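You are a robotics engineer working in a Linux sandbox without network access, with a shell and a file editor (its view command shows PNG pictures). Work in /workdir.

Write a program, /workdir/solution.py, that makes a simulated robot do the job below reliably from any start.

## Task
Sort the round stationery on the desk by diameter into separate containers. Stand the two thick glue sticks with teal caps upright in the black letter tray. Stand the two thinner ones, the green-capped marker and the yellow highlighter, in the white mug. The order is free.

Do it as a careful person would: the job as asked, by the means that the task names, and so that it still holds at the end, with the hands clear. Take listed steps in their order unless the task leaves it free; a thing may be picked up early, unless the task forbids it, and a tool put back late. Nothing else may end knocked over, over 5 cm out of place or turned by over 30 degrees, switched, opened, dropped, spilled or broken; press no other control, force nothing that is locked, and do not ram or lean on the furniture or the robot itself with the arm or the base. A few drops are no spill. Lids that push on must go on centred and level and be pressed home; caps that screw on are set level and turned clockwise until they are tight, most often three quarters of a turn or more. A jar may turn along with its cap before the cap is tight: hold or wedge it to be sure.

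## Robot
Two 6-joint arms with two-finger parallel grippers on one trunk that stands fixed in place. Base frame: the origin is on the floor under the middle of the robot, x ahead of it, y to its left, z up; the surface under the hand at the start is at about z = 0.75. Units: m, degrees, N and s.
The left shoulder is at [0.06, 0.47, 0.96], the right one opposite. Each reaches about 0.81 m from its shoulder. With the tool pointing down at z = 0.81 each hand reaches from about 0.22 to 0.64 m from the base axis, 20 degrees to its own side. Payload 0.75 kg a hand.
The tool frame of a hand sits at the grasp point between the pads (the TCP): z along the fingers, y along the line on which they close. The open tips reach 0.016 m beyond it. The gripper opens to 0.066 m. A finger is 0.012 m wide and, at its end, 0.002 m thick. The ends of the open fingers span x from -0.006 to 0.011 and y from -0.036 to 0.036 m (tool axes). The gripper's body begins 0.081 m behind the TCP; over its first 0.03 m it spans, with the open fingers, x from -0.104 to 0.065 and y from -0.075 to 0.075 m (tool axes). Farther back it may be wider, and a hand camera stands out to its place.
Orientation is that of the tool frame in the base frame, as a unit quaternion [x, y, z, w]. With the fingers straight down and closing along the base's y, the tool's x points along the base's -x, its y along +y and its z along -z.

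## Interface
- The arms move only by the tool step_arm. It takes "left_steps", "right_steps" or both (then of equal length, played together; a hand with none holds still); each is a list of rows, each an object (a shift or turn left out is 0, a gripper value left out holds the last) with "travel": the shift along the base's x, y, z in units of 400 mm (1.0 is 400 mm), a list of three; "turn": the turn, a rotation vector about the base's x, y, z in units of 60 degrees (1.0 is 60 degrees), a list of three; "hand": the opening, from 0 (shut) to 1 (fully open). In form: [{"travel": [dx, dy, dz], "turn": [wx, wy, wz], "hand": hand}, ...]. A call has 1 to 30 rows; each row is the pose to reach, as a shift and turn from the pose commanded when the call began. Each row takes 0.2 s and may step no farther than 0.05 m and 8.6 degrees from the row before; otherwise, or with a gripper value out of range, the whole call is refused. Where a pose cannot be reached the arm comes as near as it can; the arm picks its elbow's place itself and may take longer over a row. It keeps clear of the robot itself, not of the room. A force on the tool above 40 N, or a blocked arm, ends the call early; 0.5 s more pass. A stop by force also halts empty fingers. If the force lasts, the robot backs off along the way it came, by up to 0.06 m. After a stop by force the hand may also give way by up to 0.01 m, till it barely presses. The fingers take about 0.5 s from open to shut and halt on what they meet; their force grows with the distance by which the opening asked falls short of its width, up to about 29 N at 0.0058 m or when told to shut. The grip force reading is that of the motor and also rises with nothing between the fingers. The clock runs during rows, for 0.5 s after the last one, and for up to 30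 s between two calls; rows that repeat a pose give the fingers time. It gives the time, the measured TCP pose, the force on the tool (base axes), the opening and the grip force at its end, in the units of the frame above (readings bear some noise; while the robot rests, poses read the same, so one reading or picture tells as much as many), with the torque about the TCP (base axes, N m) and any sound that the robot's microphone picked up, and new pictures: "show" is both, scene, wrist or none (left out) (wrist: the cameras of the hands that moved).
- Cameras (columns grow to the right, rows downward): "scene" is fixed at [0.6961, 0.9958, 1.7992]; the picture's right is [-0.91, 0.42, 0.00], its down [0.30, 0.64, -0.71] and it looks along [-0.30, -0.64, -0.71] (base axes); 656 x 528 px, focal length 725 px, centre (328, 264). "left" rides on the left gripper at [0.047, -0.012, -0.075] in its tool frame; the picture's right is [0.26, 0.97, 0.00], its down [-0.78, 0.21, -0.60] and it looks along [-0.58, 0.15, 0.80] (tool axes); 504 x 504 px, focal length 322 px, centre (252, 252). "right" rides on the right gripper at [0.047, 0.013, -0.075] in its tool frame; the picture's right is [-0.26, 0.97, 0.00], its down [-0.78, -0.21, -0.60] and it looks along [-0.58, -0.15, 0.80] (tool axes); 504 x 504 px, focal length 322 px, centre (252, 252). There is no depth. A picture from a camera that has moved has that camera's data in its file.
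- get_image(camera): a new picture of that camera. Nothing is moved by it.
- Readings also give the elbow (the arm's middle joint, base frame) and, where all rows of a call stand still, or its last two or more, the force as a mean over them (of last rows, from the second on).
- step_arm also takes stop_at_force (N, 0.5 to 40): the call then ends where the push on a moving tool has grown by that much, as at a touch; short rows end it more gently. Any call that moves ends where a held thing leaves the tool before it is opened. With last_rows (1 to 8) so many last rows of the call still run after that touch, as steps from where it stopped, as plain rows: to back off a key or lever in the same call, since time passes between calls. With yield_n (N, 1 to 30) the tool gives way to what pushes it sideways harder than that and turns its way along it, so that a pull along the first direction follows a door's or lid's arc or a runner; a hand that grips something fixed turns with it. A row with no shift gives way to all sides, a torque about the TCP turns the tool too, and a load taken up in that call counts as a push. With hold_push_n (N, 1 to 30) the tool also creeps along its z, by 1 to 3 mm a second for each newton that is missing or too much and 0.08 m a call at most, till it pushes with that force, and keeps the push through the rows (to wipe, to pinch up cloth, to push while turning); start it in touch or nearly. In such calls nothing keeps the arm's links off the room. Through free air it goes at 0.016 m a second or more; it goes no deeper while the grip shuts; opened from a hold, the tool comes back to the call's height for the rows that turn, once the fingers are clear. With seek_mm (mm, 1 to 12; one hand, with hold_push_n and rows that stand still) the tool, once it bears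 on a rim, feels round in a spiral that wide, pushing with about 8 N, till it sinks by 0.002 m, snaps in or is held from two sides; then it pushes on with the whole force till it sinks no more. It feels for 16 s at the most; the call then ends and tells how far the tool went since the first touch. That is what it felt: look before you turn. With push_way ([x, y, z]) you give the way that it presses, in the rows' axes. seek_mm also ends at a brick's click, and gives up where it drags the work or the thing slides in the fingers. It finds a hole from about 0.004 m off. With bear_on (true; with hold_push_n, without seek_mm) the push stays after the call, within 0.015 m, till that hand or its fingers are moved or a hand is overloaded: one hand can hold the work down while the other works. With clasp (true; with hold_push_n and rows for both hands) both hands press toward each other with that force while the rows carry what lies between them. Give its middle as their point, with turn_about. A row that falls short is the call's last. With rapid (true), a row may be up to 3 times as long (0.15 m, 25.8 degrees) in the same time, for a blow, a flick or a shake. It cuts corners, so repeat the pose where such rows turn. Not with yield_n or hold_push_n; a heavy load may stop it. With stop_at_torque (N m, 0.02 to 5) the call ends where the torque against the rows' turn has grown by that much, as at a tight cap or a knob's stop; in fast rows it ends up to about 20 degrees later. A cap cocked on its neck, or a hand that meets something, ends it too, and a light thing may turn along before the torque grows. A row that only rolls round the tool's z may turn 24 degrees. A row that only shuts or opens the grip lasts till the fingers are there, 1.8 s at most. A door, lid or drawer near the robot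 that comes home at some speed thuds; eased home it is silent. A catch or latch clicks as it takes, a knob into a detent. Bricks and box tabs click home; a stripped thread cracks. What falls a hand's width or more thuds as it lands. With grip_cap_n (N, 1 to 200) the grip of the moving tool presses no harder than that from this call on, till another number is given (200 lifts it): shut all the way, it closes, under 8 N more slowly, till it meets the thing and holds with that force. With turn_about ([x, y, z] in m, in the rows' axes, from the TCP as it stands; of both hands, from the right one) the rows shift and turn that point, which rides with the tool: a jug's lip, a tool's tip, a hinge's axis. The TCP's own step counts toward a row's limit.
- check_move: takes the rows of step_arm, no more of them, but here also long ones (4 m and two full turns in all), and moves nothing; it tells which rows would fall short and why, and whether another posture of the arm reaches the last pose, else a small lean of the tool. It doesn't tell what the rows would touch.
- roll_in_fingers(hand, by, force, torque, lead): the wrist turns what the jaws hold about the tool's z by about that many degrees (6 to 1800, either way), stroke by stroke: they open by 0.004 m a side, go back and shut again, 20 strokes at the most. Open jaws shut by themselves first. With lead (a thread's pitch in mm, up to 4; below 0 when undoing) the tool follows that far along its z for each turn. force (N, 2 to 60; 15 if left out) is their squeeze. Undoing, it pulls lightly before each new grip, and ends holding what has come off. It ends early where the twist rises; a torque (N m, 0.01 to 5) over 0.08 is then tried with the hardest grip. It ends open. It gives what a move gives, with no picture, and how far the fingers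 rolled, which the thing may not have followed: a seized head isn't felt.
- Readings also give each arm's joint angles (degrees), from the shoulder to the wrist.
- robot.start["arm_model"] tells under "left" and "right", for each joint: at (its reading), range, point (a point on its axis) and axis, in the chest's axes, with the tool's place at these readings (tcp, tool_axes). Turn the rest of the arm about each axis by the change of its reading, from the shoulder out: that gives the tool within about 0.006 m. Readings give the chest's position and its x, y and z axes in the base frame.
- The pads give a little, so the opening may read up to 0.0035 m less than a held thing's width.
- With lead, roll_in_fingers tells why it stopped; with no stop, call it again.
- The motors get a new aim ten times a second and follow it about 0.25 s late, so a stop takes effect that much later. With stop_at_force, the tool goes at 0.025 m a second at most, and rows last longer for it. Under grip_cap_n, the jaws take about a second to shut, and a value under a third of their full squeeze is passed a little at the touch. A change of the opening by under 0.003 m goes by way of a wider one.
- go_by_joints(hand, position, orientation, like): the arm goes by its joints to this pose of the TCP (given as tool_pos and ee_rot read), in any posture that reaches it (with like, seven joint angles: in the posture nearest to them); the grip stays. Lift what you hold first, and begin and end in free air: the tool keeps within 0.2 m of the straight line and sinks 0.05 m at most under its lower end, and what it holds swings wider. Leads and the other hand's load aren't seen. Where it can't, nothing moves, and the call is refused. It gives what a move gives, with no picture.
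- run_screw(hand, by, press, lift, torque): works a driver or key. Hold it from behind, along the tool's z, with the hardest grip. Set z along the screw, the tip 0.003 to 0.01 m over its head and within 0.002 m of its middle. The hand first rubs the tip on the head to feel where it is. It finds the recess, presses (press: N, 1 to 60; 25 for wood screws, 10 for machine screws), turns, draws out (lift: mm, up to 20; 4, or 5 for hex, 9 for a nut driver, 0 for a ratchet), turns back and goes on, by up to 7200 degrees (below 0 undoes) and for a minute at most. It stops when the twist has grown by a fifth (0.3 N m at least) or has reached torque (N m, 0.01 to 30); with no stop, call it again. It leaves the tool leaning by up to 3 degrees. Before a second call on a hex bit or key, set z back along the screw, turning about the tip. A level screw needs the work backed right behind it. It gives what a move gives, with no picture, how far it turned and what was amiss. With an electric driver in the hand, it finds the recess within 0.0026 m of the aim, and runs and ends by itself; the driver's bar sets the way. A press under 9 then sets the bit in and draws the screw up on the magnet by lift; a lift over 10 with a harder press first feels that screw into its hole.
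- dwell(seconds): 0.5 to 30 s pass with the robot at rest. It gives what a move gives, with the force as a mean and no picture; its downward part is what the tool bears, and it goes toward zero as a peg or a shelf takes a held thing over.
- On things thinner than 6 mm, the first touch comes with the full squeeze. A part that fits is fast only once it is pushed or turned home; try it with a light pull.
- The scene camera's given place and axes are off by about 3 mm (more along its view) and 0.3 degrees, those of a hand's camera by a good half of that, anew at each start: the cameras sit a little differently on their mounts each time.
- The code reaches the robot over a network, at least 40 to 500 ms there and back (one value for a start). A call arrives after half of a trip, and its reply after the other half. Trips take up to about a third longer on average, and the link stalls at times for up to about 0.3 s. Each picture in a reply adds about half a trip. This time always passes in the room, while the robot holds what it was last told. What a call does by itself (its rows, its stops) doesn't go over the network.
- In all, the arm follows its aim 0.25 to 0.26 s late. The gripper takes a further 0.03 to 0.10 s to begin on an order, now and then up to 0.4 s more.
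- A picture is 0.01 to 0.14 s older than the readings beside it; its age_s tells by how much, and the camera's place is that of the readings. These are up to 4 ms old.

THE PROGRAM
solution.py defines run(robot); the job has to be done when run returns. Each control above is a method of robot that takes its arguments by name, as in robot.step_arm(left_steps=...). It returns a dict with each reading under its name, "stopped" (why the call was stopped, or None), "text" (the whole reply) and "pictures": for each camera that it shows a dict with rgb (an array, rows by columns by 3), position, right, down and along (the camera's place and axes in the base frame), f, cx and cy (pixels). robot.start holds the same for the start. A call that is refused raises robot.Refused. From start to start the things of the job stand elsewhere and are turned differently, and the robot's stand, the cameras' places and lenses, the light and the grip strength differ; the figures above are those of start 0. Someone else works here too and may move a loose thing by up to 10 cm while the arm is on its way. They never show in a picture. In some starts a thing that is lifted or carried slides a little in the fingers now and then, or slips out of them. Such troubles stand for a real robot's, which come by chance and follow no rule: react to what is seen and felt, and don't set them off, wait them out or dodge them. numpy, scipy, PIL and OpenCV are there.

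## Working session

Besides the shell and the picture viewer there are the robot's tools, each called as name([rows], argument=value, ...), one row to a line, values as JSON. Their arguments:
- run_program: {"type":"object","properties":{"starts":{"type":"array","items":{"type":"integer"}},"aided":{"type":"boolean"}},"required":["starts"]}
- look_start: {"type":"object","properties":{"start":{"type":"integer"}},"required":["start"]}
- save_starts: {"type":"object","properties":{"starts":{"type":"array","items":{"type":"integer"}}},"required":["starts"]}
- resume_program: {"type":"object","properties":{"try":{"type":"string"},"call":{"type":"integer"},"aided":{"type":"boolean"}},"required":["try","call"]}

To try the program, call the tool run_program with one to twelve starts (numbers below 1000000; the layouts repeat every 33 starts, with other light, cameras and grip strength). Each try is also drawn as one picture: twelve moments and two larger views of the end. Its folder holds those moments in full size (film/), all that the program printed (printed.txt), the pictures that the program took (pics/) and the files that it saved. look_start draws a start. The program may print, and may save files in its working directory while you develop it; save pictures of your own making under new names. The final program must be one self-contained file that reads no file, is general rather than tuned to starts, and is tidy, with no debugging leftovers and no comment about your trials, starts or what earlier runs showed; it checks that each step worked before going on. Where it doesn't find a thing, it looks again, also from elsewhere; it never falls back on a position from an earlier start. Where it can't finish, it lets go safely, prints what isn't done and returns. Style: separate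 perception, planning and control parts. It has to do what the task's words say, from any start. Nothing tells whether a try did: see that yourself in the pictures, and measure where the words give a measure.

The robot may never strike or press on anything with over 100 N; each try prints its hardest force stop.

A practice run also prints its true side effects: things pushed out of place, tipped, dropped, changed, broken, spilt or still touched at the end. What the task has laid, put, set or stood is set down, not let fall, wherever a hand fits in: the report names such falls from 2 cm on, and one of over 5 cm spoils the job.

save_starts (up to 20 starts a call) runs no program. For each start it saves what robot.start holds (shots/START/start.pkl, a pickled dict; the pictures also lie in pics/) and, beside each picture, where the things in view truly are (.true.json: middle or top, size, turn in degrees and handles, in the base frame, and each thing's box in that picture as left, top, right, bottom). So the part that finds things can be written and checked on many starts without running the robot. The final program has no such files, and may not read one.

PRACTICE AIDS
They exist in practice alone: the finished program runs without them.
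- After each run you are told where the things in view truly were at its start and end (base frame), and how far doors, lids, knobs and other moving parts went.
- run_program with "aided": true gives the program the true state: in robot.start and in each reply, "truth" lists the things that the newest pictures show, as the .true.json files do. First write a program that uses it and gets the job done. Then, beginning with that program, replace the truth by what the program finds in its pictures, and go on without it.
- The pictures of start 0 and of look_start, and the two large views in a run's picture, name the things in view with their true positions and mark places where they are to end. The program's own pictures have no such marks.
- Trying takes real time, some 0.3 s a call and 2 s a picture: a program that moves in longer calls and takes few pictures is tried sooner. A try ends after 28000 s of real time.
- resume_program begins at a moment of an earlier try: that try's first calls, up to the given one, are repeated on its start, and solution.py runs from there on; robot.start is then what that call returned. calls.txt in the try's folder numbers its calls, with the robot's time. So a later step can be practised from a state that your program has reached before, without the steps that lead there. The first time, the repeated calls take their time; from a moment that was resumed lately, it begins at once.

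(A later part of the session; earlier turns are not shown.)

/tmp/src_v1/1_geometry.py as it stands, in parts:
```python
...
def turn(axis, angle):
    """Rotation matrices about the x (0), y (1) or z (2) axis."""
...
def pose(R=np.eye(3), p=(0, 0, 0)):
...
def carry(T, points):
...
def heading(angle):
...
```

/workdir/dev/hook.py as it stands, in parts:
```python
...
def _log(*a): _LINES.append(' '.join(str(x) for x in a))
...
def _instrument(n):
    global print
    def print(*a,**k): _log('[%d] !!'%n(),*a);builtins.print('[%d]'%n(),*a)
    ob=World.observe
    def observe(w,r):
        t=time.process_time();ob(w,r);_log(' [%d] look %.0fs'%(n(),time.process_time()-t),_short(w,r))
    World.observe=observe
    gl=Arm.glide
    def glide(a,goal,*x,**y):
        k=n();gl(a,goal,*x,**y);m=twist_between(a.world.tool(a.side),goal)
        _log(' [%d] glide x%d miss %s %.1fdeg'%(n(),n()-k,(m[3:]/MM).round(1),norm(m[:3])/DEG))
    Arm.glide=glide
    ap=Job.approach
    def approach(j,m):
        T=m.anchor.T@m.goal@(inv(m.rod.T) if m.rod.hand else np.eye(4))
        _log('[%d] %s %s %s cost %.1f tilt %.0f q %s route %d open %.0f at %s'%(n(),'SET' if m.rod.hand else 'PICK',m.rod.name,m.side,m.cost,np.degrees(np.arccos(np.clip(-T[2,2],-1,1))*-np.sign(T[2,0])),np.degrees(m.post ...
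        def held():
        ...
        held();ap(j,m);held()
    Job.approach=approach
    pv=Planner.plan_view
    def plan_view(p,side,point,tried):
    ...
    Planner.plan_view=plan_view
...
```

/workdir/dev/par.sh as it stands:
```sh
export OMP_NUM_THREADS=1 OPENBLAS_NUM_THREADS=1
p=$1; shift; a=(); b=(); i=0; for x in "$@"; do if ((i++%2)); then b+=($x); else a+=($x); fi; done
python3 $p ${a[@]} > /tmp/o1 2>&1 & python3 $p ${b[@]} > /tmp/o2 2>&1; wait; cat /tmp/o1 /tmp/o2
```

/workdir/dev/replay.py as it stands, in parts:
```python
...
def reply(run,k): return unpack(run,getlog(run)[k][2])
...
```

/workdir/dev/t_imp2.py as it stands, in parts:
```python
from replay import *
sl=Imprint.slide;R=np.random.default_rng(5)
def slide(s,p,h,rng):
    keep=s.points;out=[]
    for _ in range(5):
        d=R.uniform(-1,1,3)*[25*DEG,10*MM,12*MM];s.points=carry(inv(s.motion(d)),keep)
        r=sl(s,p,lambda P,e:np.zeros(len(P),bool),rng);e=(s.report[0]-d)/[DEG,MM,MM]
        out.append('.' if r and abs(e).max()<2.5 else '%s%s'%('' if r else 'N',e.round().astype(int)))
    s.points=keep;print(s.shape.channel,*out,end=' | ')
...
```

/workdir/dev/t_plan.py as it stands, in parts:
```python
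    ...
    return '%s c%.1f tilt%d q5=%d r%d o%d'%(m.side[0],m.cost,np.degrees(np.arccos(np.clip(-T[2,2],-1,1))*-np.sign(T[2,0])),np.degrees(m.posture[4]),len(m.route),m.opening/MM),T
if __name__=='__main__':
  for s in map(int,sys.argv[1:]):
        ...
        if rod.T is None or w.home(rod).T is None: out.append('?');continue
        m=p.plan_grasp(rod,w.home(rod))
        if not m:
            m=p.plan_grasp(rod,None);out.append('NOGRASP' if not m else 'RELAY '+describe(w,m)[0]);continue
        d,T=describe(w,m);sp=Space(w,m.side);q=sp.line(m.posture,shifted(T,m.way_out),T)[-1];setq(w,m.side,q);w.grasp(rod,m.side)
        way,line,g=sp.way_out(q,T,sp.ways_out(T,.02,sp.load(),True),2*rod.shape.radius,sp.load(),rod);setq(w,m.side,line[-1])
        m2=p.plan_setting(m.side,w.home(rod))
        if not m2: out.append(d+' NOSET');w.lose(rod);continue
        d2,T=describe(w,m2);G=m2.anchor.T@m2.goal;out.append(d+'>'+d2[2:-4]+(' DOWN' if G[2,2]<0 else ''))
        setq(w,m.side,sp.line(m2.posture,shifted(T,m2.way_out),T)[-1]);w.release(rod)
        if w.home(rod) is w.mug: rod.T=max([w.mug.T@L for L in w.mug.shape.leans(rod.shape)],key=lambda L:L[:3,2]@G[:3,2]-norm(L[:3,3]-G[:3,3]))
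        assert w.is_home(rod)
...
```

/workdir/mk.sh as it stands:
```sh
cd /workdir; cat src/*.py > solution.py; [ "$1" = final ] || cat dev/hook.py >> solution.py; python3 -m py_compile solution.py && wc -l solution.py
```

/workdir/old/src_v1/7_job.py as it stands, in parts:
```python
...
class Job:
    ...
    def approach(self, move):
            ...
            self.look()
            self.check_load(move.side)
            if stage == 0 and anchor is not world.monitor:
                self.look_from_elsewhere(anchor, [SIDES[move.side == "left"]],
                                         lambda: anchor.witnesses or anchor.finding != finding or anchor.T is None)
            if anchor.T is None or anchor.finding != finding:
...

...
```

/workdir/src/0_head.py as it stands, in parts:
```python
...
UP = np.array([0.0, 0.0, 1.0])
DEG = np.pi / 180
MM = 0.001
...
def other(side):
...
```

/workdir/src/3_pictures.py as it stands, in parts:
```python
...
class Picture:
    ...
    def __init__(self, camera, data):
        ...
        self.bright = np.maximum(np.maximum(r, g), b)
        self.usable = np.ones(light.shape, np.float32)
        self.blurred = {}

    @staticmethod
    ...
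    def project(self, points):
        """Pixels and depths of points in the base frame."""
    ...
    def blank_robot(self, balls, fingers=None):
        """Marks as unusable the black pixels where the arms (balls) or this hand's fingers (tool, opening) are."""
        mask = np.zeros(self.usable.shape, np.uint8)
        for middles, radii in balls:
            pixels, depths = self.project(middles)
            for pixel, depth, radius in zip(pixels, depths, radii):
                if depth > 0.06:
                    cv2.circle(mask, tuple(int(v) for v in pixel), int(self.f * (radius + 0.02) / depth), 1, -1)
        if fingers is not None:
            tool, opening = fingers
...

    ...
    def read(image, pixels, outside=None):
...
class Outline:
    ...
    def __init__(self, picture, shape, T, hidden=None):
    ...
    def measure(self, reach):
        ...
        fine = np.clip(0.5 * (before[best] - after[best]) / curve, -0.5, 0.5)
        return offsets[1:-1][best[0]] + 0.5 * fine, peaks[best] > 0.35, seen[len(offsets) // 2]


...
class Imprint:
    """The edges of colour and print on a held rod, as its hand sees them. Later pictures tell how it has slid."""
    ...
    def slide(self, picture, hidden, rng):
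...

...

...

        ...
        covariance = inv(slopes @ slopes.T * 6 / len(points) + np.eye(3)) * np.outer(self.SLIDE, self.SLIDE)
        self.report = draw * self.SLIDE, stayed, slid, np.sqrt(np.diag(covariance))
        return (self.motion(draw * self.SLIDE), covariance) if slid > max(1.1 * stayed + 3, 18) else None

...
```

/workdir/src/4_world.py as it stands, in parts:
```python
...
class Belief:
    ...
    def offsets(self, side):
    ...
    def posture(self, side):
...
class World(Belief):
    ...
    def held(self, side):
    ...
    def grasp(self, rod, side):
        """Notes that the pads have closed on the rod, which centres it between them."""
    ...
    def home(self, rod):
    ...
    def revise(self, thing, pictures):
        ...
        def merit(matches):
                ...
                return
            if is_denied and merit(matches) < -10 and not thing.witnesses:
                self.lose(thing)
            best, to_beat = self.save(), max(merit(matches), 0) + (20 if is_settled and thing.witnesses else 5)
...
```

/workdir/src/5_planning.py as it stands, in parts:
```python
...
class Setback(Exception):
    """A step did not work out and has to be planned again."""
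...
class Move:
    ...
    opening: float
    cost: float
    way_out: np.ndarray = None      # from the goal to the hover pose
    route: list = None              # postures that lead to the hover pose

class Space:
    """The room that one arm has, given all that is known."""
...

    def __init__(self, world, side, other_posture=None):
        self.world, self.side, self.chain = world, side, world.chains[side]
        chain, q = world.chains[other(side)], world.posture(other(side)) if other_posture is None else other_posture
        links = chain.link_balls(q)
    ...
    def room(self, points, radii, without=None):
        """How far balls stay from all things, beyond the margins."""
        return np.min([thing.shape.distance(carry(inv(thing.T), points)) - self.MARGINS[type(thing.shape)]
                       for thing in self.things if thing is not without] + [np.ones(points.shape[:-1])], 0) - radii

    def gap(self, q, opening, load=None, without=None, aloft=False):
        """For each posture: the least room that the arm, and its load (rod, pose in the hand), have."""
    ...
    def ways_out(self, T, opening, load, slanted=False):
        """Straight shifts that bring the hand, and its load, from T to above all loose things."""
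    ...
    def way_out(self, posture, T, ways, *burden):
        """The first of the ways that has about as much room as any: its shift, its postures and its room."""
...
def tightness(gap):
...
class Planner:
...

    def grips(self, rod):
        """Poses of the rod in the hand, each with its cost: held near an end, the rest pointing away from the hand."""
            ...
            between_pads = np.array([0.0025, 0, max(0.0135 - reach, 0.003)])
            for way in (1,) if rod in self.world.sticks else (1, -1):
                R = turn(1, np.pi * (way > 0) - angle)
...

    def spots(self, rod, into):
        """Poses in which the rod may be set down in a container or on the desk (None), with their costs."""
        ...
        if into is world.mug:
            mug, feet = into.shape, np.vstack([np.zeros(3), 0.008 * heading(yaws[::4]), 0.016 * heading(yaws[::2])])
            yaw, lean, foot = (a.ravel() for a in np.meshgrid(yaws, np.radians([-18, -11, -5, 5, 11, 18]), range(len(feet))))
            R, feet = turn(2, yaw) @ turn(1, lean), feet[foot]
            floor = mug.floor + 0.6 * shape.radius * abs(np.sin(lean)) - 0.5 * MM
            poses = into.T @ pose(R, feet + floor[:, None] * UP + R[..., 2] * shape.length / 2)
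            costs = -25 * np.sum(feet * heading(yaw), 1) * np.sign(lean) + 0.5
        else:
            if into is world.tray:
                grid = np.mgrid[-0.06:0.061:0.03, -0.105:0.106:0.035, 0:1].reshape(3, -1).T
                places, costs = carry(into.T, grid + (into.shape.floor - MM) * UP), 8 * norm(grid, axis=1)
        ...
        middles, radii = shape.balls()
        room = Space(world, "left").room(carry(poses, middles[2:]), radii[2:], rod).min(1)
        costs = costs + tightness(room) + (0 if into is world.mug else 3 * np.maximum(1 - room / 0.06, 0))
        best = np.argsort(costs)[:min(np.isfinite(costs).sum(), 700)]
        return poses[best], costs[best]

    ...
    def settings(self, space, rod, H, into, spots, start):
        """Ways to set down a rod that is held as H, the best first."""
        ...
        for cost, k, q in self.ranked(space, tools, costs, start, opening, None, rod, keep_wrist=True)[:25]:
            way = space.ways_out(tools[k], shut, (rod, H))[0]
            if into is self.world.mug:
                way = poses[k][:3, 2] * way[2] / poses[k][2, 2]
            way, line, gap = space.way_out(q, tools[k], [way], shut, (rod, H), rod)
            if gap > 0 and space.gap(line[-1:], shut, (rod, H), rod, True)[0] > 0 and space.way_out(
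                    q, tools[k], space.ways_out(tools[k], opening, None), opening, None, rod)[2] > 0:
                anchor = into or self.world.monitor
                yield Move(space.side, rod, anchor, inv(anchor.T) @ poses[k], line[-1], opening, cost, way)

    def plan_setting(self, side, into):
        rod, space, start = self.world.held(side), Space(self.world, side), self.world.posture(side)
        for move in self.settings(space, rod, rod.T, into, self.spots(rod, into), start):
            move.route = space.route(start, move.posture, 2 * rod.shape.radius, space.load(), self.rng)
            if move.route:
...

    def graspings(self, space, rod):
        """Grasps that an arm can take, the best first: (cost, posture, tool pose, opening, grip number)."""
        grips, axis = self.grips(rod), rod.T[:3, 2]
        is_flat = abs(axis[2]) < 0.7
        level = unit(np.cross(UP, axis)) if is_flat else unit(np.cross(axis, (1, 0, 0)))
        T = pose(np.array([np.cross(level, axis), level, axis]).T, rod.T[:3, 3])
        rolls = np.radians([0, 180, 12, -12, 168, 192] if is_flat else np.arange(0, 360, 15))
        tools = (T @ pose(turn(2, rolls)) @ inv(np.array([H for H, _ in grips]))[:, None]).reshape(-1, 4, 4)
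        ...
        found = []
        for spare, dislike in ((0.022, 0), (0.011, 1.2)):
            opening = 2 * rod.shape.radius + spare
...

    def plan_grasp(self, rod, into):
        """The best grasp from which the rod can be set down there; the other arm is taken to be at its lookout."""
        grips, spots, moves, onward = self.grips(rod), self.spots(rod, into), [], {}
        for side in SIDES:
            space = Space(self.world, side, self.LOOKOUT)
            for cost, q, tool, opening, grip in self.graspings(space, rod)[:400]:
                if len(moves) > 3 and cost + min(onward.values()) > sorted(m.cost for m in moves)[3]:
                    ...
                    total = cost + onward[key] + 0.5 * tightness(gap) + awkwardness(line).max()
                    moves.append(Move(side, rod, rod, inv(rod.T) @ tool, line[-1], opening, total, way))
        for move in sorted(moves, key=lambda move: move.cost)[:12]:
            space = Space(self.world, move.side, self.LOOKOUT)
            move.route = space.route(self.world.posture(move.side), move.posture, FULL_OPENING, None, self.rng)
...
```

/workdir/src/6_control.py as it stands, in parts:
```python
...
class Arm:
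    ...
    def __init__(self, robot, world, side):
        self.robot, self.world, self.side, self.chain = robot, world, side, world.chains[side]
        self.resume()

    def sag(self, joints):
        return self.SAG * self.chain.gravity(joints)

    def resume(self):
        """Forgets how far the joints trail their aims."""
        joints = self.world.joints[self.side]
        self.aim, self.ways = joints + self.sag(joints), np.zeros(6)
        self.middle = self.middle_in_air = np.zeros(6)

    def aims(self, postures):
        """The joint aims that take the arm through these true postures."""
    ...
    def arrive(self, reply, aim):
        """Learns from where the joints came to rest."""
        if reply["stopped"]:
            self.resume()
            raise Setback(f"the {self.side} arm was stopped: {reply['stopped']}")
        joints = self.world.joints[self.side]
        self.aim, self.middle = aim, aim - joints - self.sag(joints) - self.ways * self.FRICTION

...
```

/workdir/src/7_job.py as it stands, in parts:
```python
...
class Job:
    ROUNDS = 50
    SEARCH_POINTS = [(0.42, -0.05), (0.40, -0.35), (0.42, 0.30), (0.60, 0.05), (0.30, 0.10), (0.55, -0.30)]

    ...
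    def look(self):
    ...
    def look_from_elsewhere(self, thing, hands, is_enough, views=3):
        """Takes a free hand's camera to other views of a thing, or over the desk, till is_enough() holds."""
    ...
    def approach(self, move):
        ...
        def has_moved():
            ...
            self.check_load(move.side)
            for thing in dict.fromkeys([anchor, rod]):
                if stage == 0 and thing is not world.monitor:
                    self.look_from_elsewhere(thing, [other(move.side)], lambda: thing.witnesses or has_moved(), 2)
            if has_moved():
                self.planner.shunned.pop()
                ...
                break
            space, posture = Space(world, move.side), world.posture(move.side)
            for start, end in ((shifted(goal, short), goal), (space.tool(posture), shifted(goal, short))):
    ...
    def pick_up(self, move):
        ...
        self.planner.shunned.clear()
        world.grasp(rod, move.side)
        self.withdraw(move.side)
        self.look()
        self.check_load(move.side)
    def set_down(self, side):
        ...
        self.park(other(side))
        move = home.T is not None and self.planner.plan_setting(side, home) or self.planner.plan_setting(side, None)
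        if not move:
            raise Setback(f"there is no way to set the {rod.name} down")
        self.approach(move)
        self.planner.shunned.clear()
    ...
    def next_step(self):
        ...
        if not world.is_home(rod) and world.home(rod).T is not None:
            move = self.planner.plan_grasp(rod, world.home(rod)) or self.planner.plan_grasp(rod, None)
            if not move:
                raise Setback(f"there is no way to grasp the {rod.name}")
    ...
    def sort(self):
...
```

View /workdir/dev/a.png

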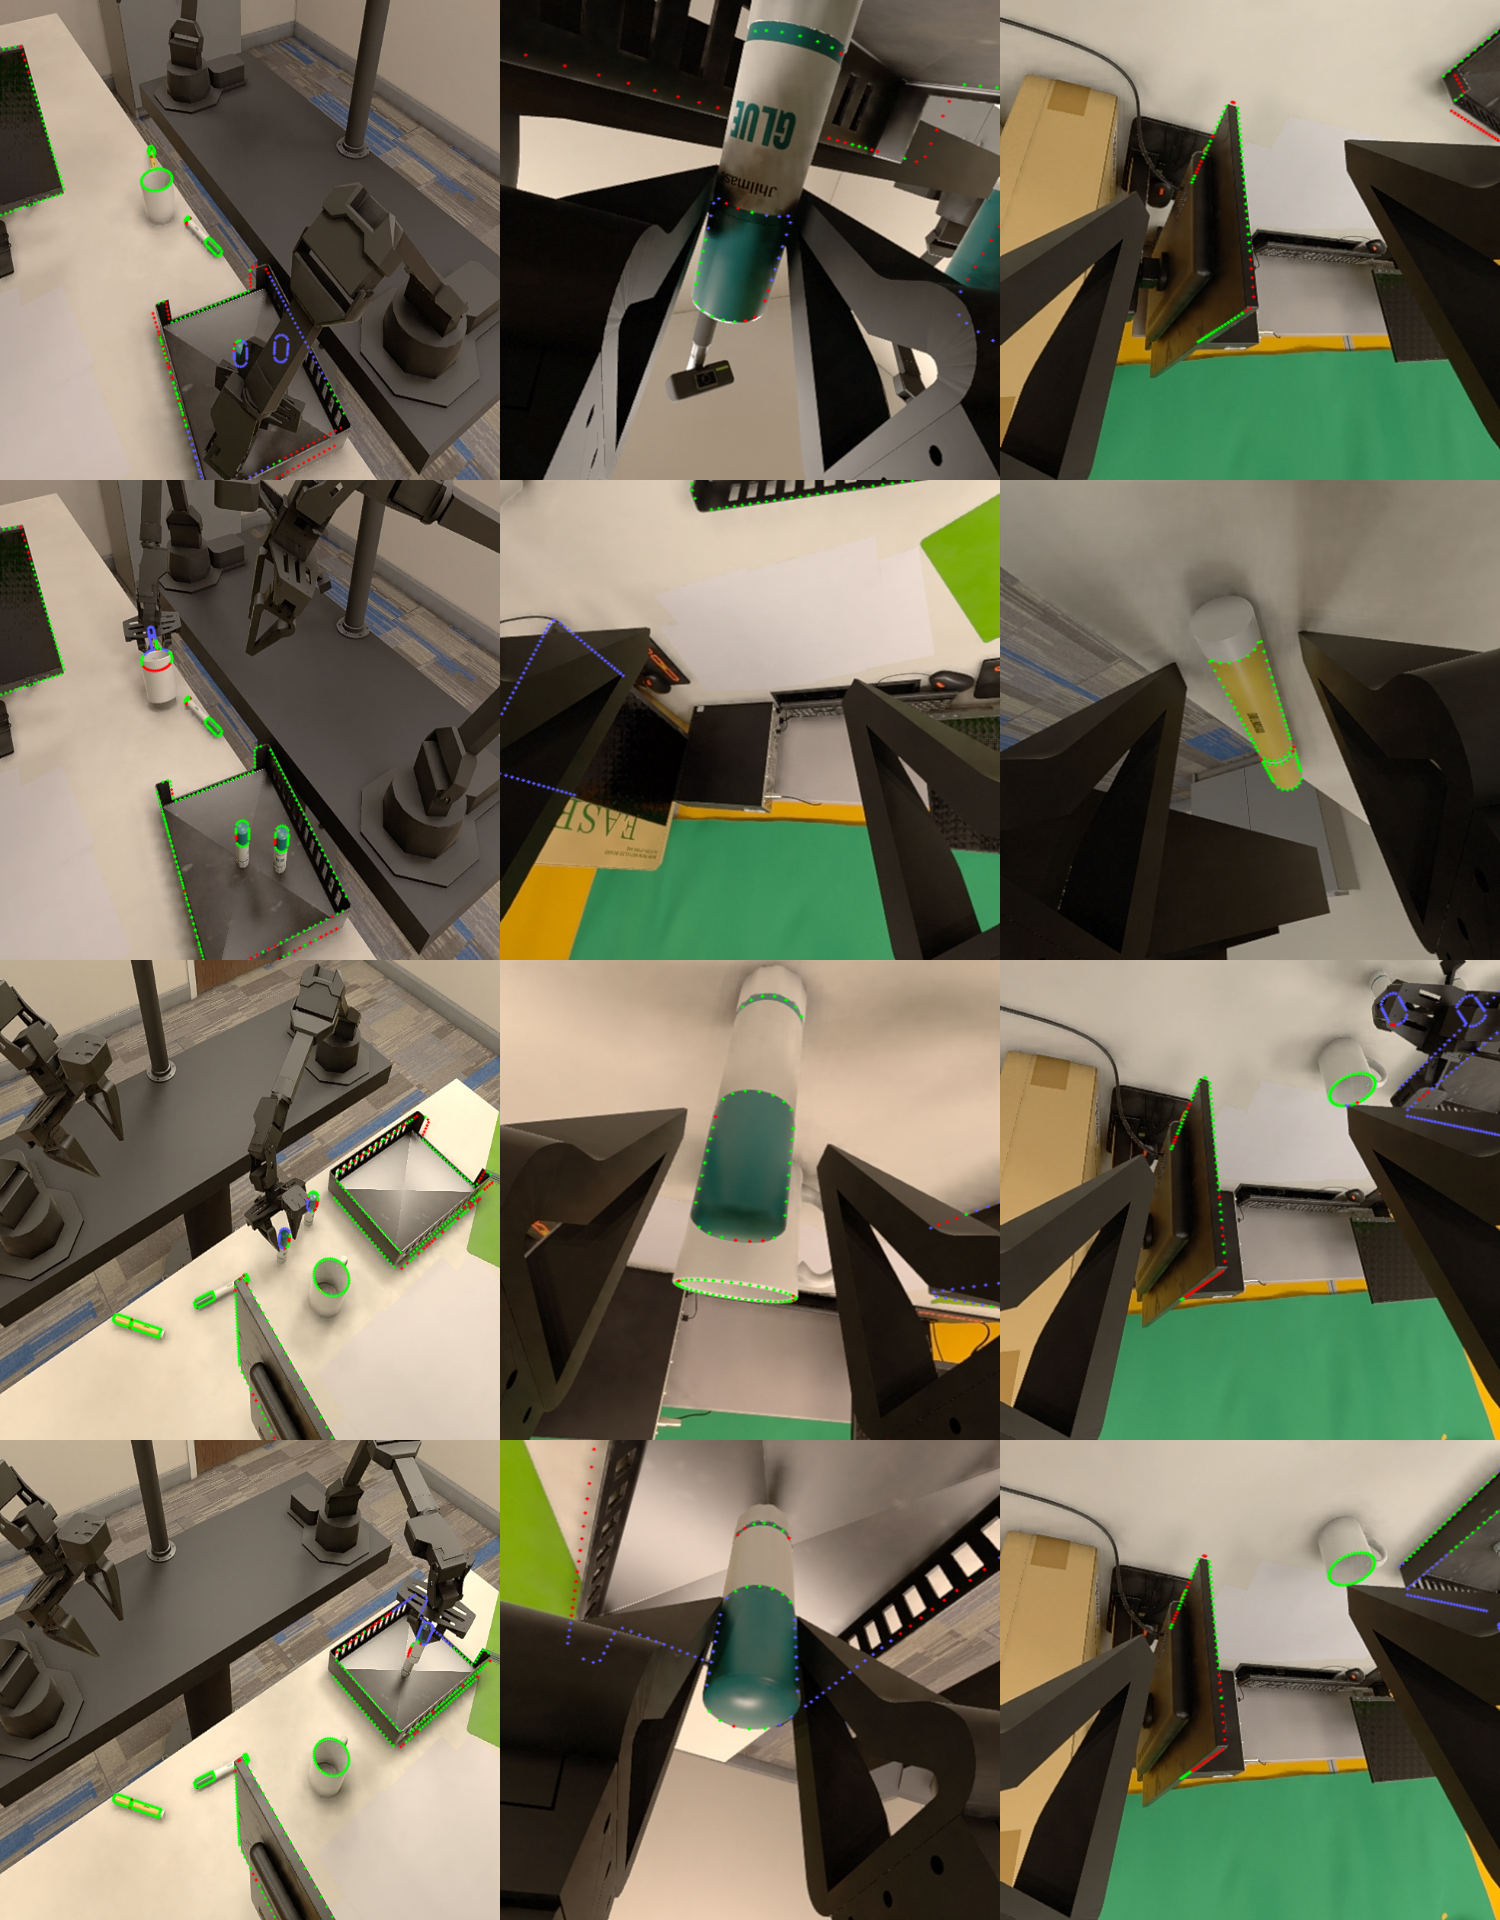

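```bash
cd /workdir; python3 - <<'E'
def sub(p,*pairs):
    s=open(p).read()
    for a,b in pairs:
        assert s.count(a)==1,(p,a,s.count(a))
        s=s.replace(a,b)
    open(p,'w').write(s)
sub('src/3_pictures.py',
('''        self.usable = np.ones(light.shape, np.float32)
''','''        self.usable = np.ones(light.shape, np.float32)
        self.arm_depth = np.full(light.shape, 9, np.float32)
'''),
('''        """Marks as unusable the black pixels where the arms (balls) or this hand's fingers (tool, opening) are."""
        mask = np.zeros(self.usable.shape, np.uint8)
        for middles, radii in balls:
            pixels, depths = self.project(middles)
            for pixel, depth, radius in zip(pixels, depths, radii):
                if depth > 0.06:
                    cv2.circle(mask, tuple(int(v) for v in pixel), int(self.f * (radius + 0.02) / depth), 1, -1)
''','''        """Notes where the arms (balls) and this hand's fingers (tool, opening) are; black pixels there are unusable."""
        mask = np.zeros(self.usable.shape, np.uint8)
        middles, radii = (np.concatenate(parts) for parts in zip(*balls))
        pixels, depths = self.project(middles)
        for k in np.argsort(-depths)[:np.sum(depths > 0.06)]:
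            centre, scale = pixels[k].astype(int).tolist(), self.f / depths[k]
            cv2.circle(mask, centre, int(scale * (radii[k] + 0.02)), 1, -1)
            cv2.circle(self.arm_depth, centre, int(scale * (radii[k] + 0.008)), depths[k], -1)
'''),
('''        return offsets[1:-1][best[0]] + 0.5 * fine, peaks[best] > 0.35, seen[len(offsets) // 2]
''','''        is_clear = self.depths < self.picture.read(self.picture.arm_depth, self.pixels)
        return offsets[1:-1][best[0]] + 0.5 * fine, peaks[best] > 0.35, seen[len(offsets) // 2] & is_clear
'''),
('''        self.report = draw * self.SLIDE, stayed, slid, np.sqrt(np.diag(covariance))
''',''))
sub('src/4_world.py',
('''            if is_denied and merit(matches) < -10 and not thing.witnesses:
''','''            if not thing.witnesses and any(m.missed >= 10 and m.quality < 0.45 * clean for m in matches):
'''))
sub('src/6_control.py',
('''        self.resume()

    def sag''','''        self.resume(world.joints[side] + self.sag(world.joints[side]))

    def sag'''),
('''    def resume(self):
        """Forgets how far the joints trail their aims."""
        joints = self.world.joints[self.side]
        self.aim, self.ways = joints + self.sag(joints), np.zeros(6)
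''','''    def resume(self, aim):
        """Starts from this aim, and forgets how far the joints trail it."""
        self.aim, self.ways = aim, np.zeros(6)
'''),
('''        if reply["stopped"]:
            self.resume()
            raise Setback(f"the {self.side} arm was stopped: {reply['stopped']}")
        joints = self.world.joints[self.side]
''','''        joints = self.world.joints[self.side]
        if reply["stopped"]:
            self.resume(joints)
            raise Setback(f"the {self.side} arm was {reply['stopped']}")
'''))
sub('src/5_planning.py',
('''    cost: float
''','''    cost: float
    leeway: float           # by how much it may cut into the margins round other things
'''),
('''    def __init__(self, world, side, other_posture=None):
        self.world, self.side, self.chain = world, side, world.chains[side]
''','''    def __init__(self, world, side, leeway=0.0, other_posture=None):
        self.world, self.side, self.leeway, self.chain = world, side, leeway, world.chains[side]
'''),
('''                       for thing in self.things if thing is not without] + [np.ones(points.shape[:-1])], 0) - radii
''','''                       for thing in self.things if thing is not without] + [np.ones(points.shape[:-1])], 0
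                      ) - radii + self.leeway
'''),
('''    def grips(self, rod):''','''    def grips(self, rod, into):'''),
('''for way in (1,) if rod in self.world.sticks else (1, -1):''','''for way in (1,) if into is self.world.tray else (1, -1):'''),
('''    def spots(self, rod, into):''','''    def spots(self, rod, into, leeway):'''),
('''            mug, feet = into.shape, np.vstack([np.zeros(3), 0.008 * heading(yaws[::4]), 0.016 * heading(yaws[::2])])
            yaw, lean, foot = (a.ravel() for a in np.meshgrid(yaws, np.radians([-18, -11, -5, 5, 11, 18]), range(len(feet))))
            R, feet = turn(2, yaw) @ turn(1, lean), feet[foot]
            floor = mug.floor + 0.6 * shape.radius * abs(np.sin(lean)) - 0.5 * MM
            poses = into.T @ pose(R, feet + floor[:, None] * UP + R[..., 2] * shape.length / 2)
            costs = -25 * np.sum(feet * heading(yaw), 1) * np.sign(lean) + 0.5
''','''            feet = np.vstack([np.zeros(3), 0.007 * heading(yaws[::4]), 0.014 * heading(yaws[::2]), 0.02 * heading(yaws[1::2])])
            leans = np.radians([-17, -12, -6, 0, 6, 12, 17])
            yaw, lean, foot = (a.ravel() for a in np.meshgrid(yaws, leans, range(len(feet))))
            R, feet = turn(2, yaw) @ turn(1, lean), feet[foot]
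            floor = into.shape.floor + 0.6 * shape.radius * abs(np.sin(lean)) - 0.5 * MM
            poses = into.T @ pose(R, feet + floor[:, None] * UP + R[..., 2] * shape.length / 2)
            off_middle = norm((feet + 0.07 * R[..., 2])[:, :2], axis=1)
            costs = 100 * np.maximum(0.02 - off_middle, 0) + 0.7 * (abs(lean) < 9 * DEG) + 0.6 * (norm(feet, axis=1) > 0.015)
'''),
('''        room = Space(world, "left").room(carry(poses, middles[2:]), radii[2:], rod).min(1)
        costs = costs + tightness(room) + (0 if into is world.mug else 3 * np.maximum(1 - room / 0.06, 0))
        best = np.argsort(costs)[:min(np.isfinite(costs).sum(), 700)]
''','''        room = Space(world, "left", leeway).room(carry(poses, middles[1:]), radii[1:], rod).min(1)
        costs = costs + (0.6 * tightness(room) if into is world.mug else tightness(room) + 3 * np.maximum(1 - room / 0.06, 0))
        best = np.argsort(costs)[:min(np.isfinite(costs).sum(), 900)]
'''),
('''            way = space.ways_out(tools[k], shut, (rod, H))[0]
            if into is self.world.mug:
                way = poses[k][:3, 2] * way[2] / poses[k][2, 2]
            way, line, gap = space.way_out(q, tools[k], [way], shut, (rod, H), rod)
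''','''            up = space.ways_out(tools[k], shut, (rod, H))[0]
            ways = [up] + [poses[k][:3, 2] * up[2] / poses[k][2, 2]] * (into is self.world.mug)
            way, line, gap = space.way_out(q, tools[k], ways, shut, (rod, H), rod)
'''),
('''line[-1], opening, cost, way)''','''line[-1], opening, cost, space.leeway, way)'''),
('''    def plan_setting(self, side, into):
        rod, space, start = self.world.held(side), Space(self.world, side), self.world.posture(side)
        for move in self.settings(space, rod, rod.T, into, self.spots(rod, into), start):
''','''    def plan_setting(self, side, into, leeway):
        rod, space, start = self.world.held(side), Space(self.world, side, leeway), self.world.posture(side)
        for move in self.settings(space, rod, rod.T, into, self.spots(rod, into, leeway), start):
'''),
('''    def graspings(self, space, rod):''','''    def graspings(self, space, rod, grips):'''),
('''        grips, axis = self.grips(rod), rod.T[:3, 2]
''','''        axis = rod.T[:3, 2]
'''),
('''[0, 180, 12, -12, 168, 192] if is_flat''','''[0, 12, -12, 22, -22, 180, 192, 168, 202, 158] if is_flat'''),
('''((0.022, 0), (0.011, 1.2)):''','''((0.022, 0), (0.011, 1.2), (0.006, 2.4))[:2 + (space.leeway > 0)]:'''),
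('''    def plan_grasp(self, rod, into):''','''    def plan_grasp(self, rod, into, leeway):'''),
('''self.grips(rod), self.spots(rod, into), [], {}''','''self.grips(rod, into), self.spots(rod, into, leeway), [], {}'''),
('''            space = Space(self.world, side, self.LOOKOUT)
            for cost, q, tool, opening, grip in self.graspings(space, rod)[:400]:''','''            space = Space(self.world, side, leeway, self.LOOKOUT)
            for cost, q, tool, opening, grip in self.graspings(space, rod, grips)[:400]:'''),
('''line[-1], opening, total, way))''','''line[-1], opening, total, leeway, way))'''),
('''Space(self.world, move.side, self.LOOKOUT)''','''Space(self.world, move.side, leeway, self.LOOKOUT)'''))
sub('src/7_job.py',
('''            for thing in dict.fromkeys([anchor, rod]):
                if stage == 0 and thing is not world.monitor:
                    self.look_from_elsewhere(thing, [other(move.side)], lambda: thing.witnesses or has_moved(), 2)
''','''            if stage == 0 and anchor is not world.monitor:
                self.look_from_elsewhere(anchor, [other(move.side)], lambda: anchor.witnesses or has_moved(), 2)
'''),
('''space, posture = Space(world, move.side), world.posture(move.side)''','''space, posture = Space(world, move.side, move.leeway), world.posture(move.side)'''),
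('''        world.grasp(rod, move.side)
''','''        world.grasp(rod, move.side)
        self.look()
'''),
('''        move = home.T is not None and self.planner.plan_setting(side, home) or self.planner.plan_setting(side, None)
        if not move:
            raise Setback(f"there is no way to set the {rod.name} down")
''','''        plans = (self.planner.plan_setting(side, into, leeway)
                 for into in [home] * (home.T is not None) + [None] for leeway in (0, self.LEEWAY))
        move = next(filter(None, plans), None)
        if not move:
            raise Setback(f"there is no way to set the {rod.name} down")
'''),
('''            move = self.planner.plan_grasp(rod, world.home(rod)) or self.planner.plan_grasp(rod, None)
''','''            choices = [(into, leeway) for leeway in (0, self.LEEWAY) for into in (world.home(rod), None)]
            if self.attempts[rod] > 2:
                choices.sort(key=lambda choice: choice[0] is None)
            move = next(filter(None, (self.planner.plan_grasp(rod, *choice) for choice in choices)), None)
'''),
('''    ROUNDS = 50
''','''    ROUNDS = 40
    LEEWAY = 4 * MM
'''))
sub('dev/t_plan.py',
("m=p.plan_grasp(rod,w.home(rod))","m=p.plan_grasp(rod,w.home(rod),0)"),("m=p.plan_grasp(rod,None);","m=p.plan_grasp(rod,None,0);"),("p.plan_setting(m.side,w.home(rod))","p.plan_setting(m.side,w.home(rod),0)"),
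("(' DOWN' if G[2,2]<0 else ''))","(' DOWN' if G[2,2]<0 else '')+(' f%.0f l%.0f'%(norm(foot(w,rod,G)[:2])/MM,np.degrees(np.arccos(min(abs(G[2,2]),1)))) if w.home(rod) is w.mug else ''))"),
("rod.T=max([w.mug.T@L for L in w.mug.shape.leans(rod.shape)],key=lambda L:L[:3,2]@G[:3,2]-norm(L[:3,3]-G[:3,3]))","rod.T=settle(w,rod,G)"),
("if __name__","""def foot(w,rod,G): return G[:3,3]-np.sign(G[2,2])*G[:3,2]*rod.shape.length/2-w.mug.T[:3,3]
def settle(w,rod,G):
    s=np.sign(G[2,2]);a=s*G[:3,2];f=foot(w,rod,G);y=np.arctan2(a[1],a[0]);l=0
    if a[2]<np.cos(8*DEG):
        while norm((f+heading(y)*np.tan(l)*.085)[:2])<.035-rod.shape.radius: l+=.005
    R=turn(2,y)@turn(1,l);return pose(R@turn(1,np.pi*(s<0)),w.mug.T[:3,3]+f+R[:,2]*rod.shape.length/2)
if __name__"""))
E
bash mk.sh; cd dev; time bash par.sh t_plan.py $(seq 0 32) | cut -d'|' -f3- 
```

```text
1792 solution.py
 r c3.8 tilt-7 q5=56 r1 o38>c2.8 tilt70 q5=88 r2 f0 l12 | l c3.9 tilt14 q5=60 r1 o39>c3.2 tilt-63 q5=60 r1 f20 l12 8s
 r c7.8 tilt-14 q5=64 r1 o27>c2.7 tilt70 q5=104 r2 f0 l12 | l c6.4 tilt0 q5=77 r1 o39>c3.7 tilt-78 q5=45 r1 f20 l12 11s
 r c3.4 tilt22 q5=62 r1 o38>c2.7 tilt-55 q5=65 r2 f0 l12 | r c4.9 tilt7 q5=90 r1 o39>c3.2 tilt-70 q5=25 r1 f20 l12 8s
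 r c4.0 tilt-7 q5=78 r1 o38>c2.9 tilt70 q5=72 r2 f0 l12 | l c5.9 tilt-7 q5=97 r1 o39>c3.9 tilt82 q5=52 r2 f20 l0 12s
 r c4.2 tilt-7 q5=52 r1 o38>c2.8 tilt70 q5=41 r2 f0 l12 | r c4.4 tilt0 q5=81 r1 o39>c3.6 tilt90 q5=50 r2 f20 l0 10s
 r c3.9 tilt-7 q5=53 r1 o38>c2.8 tilt70 q5=50 r2 f0 l12 | r c3.9 tilt7 q5=57 r1 o39>c3.1 tilt-70 q5=60 r2 f20 l12 10s
 r c3.8 tilt7 q5=56 r1 o38>c2.4 tilt-70 q5=46 r2 f14 l12 | r c3.3 tilt30 q5=55 r1 o39>c2.4 tilt-72 q5=28 r2 f14 l12 8s
 r c5.7 tilt-7 q5=71 r1 o38>c2.8 tilt70 q5=50 r2 DOWN f0 l12 | r c3.5 tilt14 q5=71 r1 o39>c2.9 tilt-63 q5=41 r1 f20 l12 10s
 r c4.7 tilt0 q5=80 r1 o38>c2.8 tilt78 q5=43 r3 f14 l12 | r c4.5 tilt0 q5=85 r1 o39>c3.3 tilt78 q5=27 r2 f14 l12 15s
 r c3.8 tilt7 q5=54 r1 o38>c2.4 tilt-70 q5=35 r2 f14 l12 | r c3.6 tilt0 q5=74 r1 o39>c3.1 tilt78 q5=70 r2 f14 l12 12s
 r c5.7 tilt7 q5=54 r1 o38>c2.3 tilt-70 q5=62 r2 DOWN f14 l12 | r c3.5 tilt37 q5=94 r1 o39>c2.2 tilt-64 q5=68 r2 f14 l12 11s
 r c5.9 tilt-7 q5=53 r1 o38>c2.8 tilt70 q5=68 r2 DOWN f0 l12 | r c4.4 tilt0 q5=65 r1 o39>c3.7 tilt-77 q5=45 r1 f20 l12 15s
 r c5.4 tilt22 q5=66 r1 o38>c2.8 tilt-55 q5=53 r2 DOWN f0 l12 | r c3.7 tilt14 q5=54 r1 o39>c2.9 tilt-63 q5=38 r1 f20 l12 10s
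 r c3.5 tilt-7 q5=63 r1 o38>c3.1 tilt70 q5=35 r2 f14 l12 | r c3.4 tilt7 q5=74 r1 o39>c2.7 tilt-70 q5=68 r2 f14 l12 17s
 r c4.0 tilt-7 q5=53 r1 o38>c2.8 tilt70 q5=58 r2 f0 l12 | r c4.5 tilt0 q5=62 r1 o39>c3.7 tilt-78 q5=38 r1 f20 l12 10s
 r c3.7 tilt-7 q5=57 r1 o38>c2.9 tilt70 q5=32 r2 f0 l12 | r c4.2 tilt0 q5=80 r1 o39>c3.4 tilt78 q5=43 r1 f20 l12 12s
 r c3.5 tilt-7 q5=66 r1 o38>c2.9 tilt70 q5=96 r2 f0 l12 | r c5.1 tilt0 q5=65 r1 o39>c3.6 tilt78 q5=43 r1 f20 l12 7s
 r c5.4 tilt22 q5=63 r1 o38>c2.7 tilt-55 q5=77 r2 DOWN f0 l12 | r c3.9 tilt-7 q5=81 r1 o39>c3.1 tilt70 q5=32 r2 f20 l12 9s
 r c4.0 tilt22 q5=83 r1 o38>c3.0 tilt-55 q5=74 r2 f0 l12 | r c3.9 tilt7 q5=78 r1 o39>c3.2 tilt-70 q5=29 r1 f20 l12 7s
 r c4.9 tilt0 q5=59 r1 o38>c2.8 tilt72 q5=88 r1 f14 l17 | r c3.5 tilt14 q5=81 r1 o39>c2.8 tilt-63 q5=58 r1 f20 l12 8s
 r c5.8 tilt-7 q5=69 r1 o38>c2.3 tilt70 q5=35 r2 DOWN f14 l12 | r c3.5 tilt7 q5=60 r1 o39>c2.9 tilt-70 q5=38 r2 f20 l12 10s
 r c3.6 tilt-7 q5=75 r1 o38>c2.9 tilt70 q5=86 r2 f0 l12 | r c3.9 tilt7 q5=80 r1 o39>c3.2 tilt-70 q5=27 r1 f20 l12 14s
 r c3.9 tilt7 q5=77 r1 o38>c2.4 tilt-70 q5=64 r2 f14 l12 | r c3.5 tilt7 q5=67 r1 o39>c2.8 tilt-70 q5=31 r1 f14 l12 10s
 r c3.4 tilt-7 q5=75 r1 o38>c2.8 tilt70 q5=58 r2 f0 l12 | r c3.7 tilt7 q5=61 r1 o39>c3.2 tilt-70 q5=16 r1 f20 l12 8s
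 r c3.4 tilt22 q5=64 r1 o38>c2.8 tilt-55 q5=47 r2 f0 l12 | r c4.3 tilt0 q5=77 r1 o39>c3.6 tilt89 q5=62 r2 f20 l0 8s
 r c7.4 tilt25 q5=76 r1 o27>c2.5 tilt-55 q5=91 r2 f0 l12 | r c3.5 tilt14 q5=58 r1 o39>c2.9 tilt-63 q5=35 r1 f20 l12 12s
 r c3.9 tilt22 q5=66 r1 o38>c2.8 tilt-55 q5=71 r2 f0 l12 | r c4.0 tilt0 q5=74 r1 o39>c3.5 tilt90 q5=105 r2 f20 l0 11s
 r c5.4 tilt22 q5=58 r1 o38>c2.7 tilt-55 q5=71 r2 DOWN f0 l12 | r c3.7 tilt7 q5=74 r1 o39>c3.2 tilt-70 q5=25 r1 f20 l12 13s
 r c4.0 tilt37 q5=103 r1 o38>c2.7 tilt-40 q5=92 r2 f0 l12 | r c4.1 tilt14 q5=88 r1 o39>c3.0 tilt-63 q5=31 r1 f20 l12 11s
 r c3.8 tilt37 q5=55 r1 o38>c2.9 tilt-40 q5=51 r2 f0 l12 | r c3.8 tilt7 q5=59 r1 o39>c3.1 tilt-70 q5=64 r2 f20 l12 6s
 r c4.0 tilt7 q5=54 r1 o38>c2.4 tilt-70 q5=57 r2 f14 l12 | r c5.1 tilt0 q5=89 r1 o39>c3.2 tilt78 q5=75 r2 f14 l12 12s
 r c8.9 tilt0 q5=75 r1 o38>c4.3 tilt73 q5=90 r1 DOWN f14 l17 | l c6.1 tilt22 q5=55 r1 o39>c2.8 tilt-79 q5=44 r1 DOWN f14 l12 12s
 r c4.2 tilt37 q5=71 r1 o38>c3.2 tilt-64 q5=91 r2 f14 l12 | r c3.8 tilt14 q5=62 r1 o39>c2.8 tilt-87 q5=62 r1 f7 l12 12s
real	3m5.323s
user	5m43.410s
sys	0m3.351s
```

```bash
cd /workdir; python3 - <<'E'
s=open('src/5_planning.py').read()
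a=s.index("            off_middle = norm((feet");b=s.index("        else:\n            if into is world.tray")
s=s[:a]+'''            off_middle = norm((feet + np.array([0, 0.07])[:, None, None] * R[..., 2])[..., :2], axis=-1)
            costs = np.interp(off_middle[0], (0, 0.014, 0.02), (0.8, 0, 0.6)) + 100 * np.maximum(0.018 - off_middle[1], 0)
            costs += 0.7 * (abs(lean) < 9 * DEG)
'''+s[b:]
s=s.replace("[-17, -12, -6, 0, 6, 12, 17]","[-16, -10, -5, 0, 5, 10, 16]")
open('src/5_planning.py','w').write(s)
h=open('dev/hook.py').read()
h=h.replace("    pv=Planner.plan_view","""    sl=Imprint.slide
    def slide(s,*a):
        r=sl(s,*a)
        if r: print('SLID %.1fdeg'%np.degrees(np.arctan2(r[0][0,2],r[0][2,2])),((r[0]@np.r_[s.PADS,1])[:3]-s.PADS).round(4)/MM)
        return r
    Imprint.slide=slide
    pv=Planner.plan_view""")
h=h.replace("    def print(*a,**k): _log('[%d] !!'%n(),*a);builtins.print('[%d]'%n(),*a)","""    said=[]
    def print(*a,**k):
        _log('[%d] !!'%n(),*a);m=' '.join(map(str,a))
        if said.count(m)<2: builtins.print('[%d]'%n(),m[:110] if 'Traceback' not in m else m)
        said.append(m)""")
h=h.replace("'in '+m.anchor.name)","'in '+m.anchor.name,'LEEWAY'*bool(m.leeway))")
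open('dev/hook.py','w').write(h)
E
sed -i 's/ROUNDS = 40/ROUNDS = 22/' src/7_job.py; bash mk.sh; cd dev; bash par.sh t_plan.py 0 1 2 7 | cut -d'|' -f3-
```

```text
1803 solution.py
 r c3.7 tilt-7 q5=56 r1 o38>c2.6 tilt72 q5=74 r2 f14 l10 | l c3.2 tilt37 q5=55 r1 o39>c1.9 tilt-62 q5=56 r2 f14 l10 13s
 r c7.6 tilt-14 q5=64 r1 o27>c2.5 tilt72 q5=106 r2 f14 l10 | r c5.7 tilt0 q5=81 r1 o39>c2.6 tilt80 q5=88 r2 f14 l10 11s
 r c5.3 tilt22 q5=63 r1 o38>c2.7 tilt-57 q5=60 r2 DOWN f14 l10 | r c3.2 tilt-7 q5=81 r1 o39>c2.5 tilt72 q5=33 r2 f14 l10 10s
 r c5.4 tilt-7 q5=68 r1 o38>c2.8 tilt72 q5=35 r2 DOWN f14 l10 | r c3.2 tilt7 q5=60 r1 o39>c2.7 tilt-72 q5=38 r2 f14 l10 11s
```

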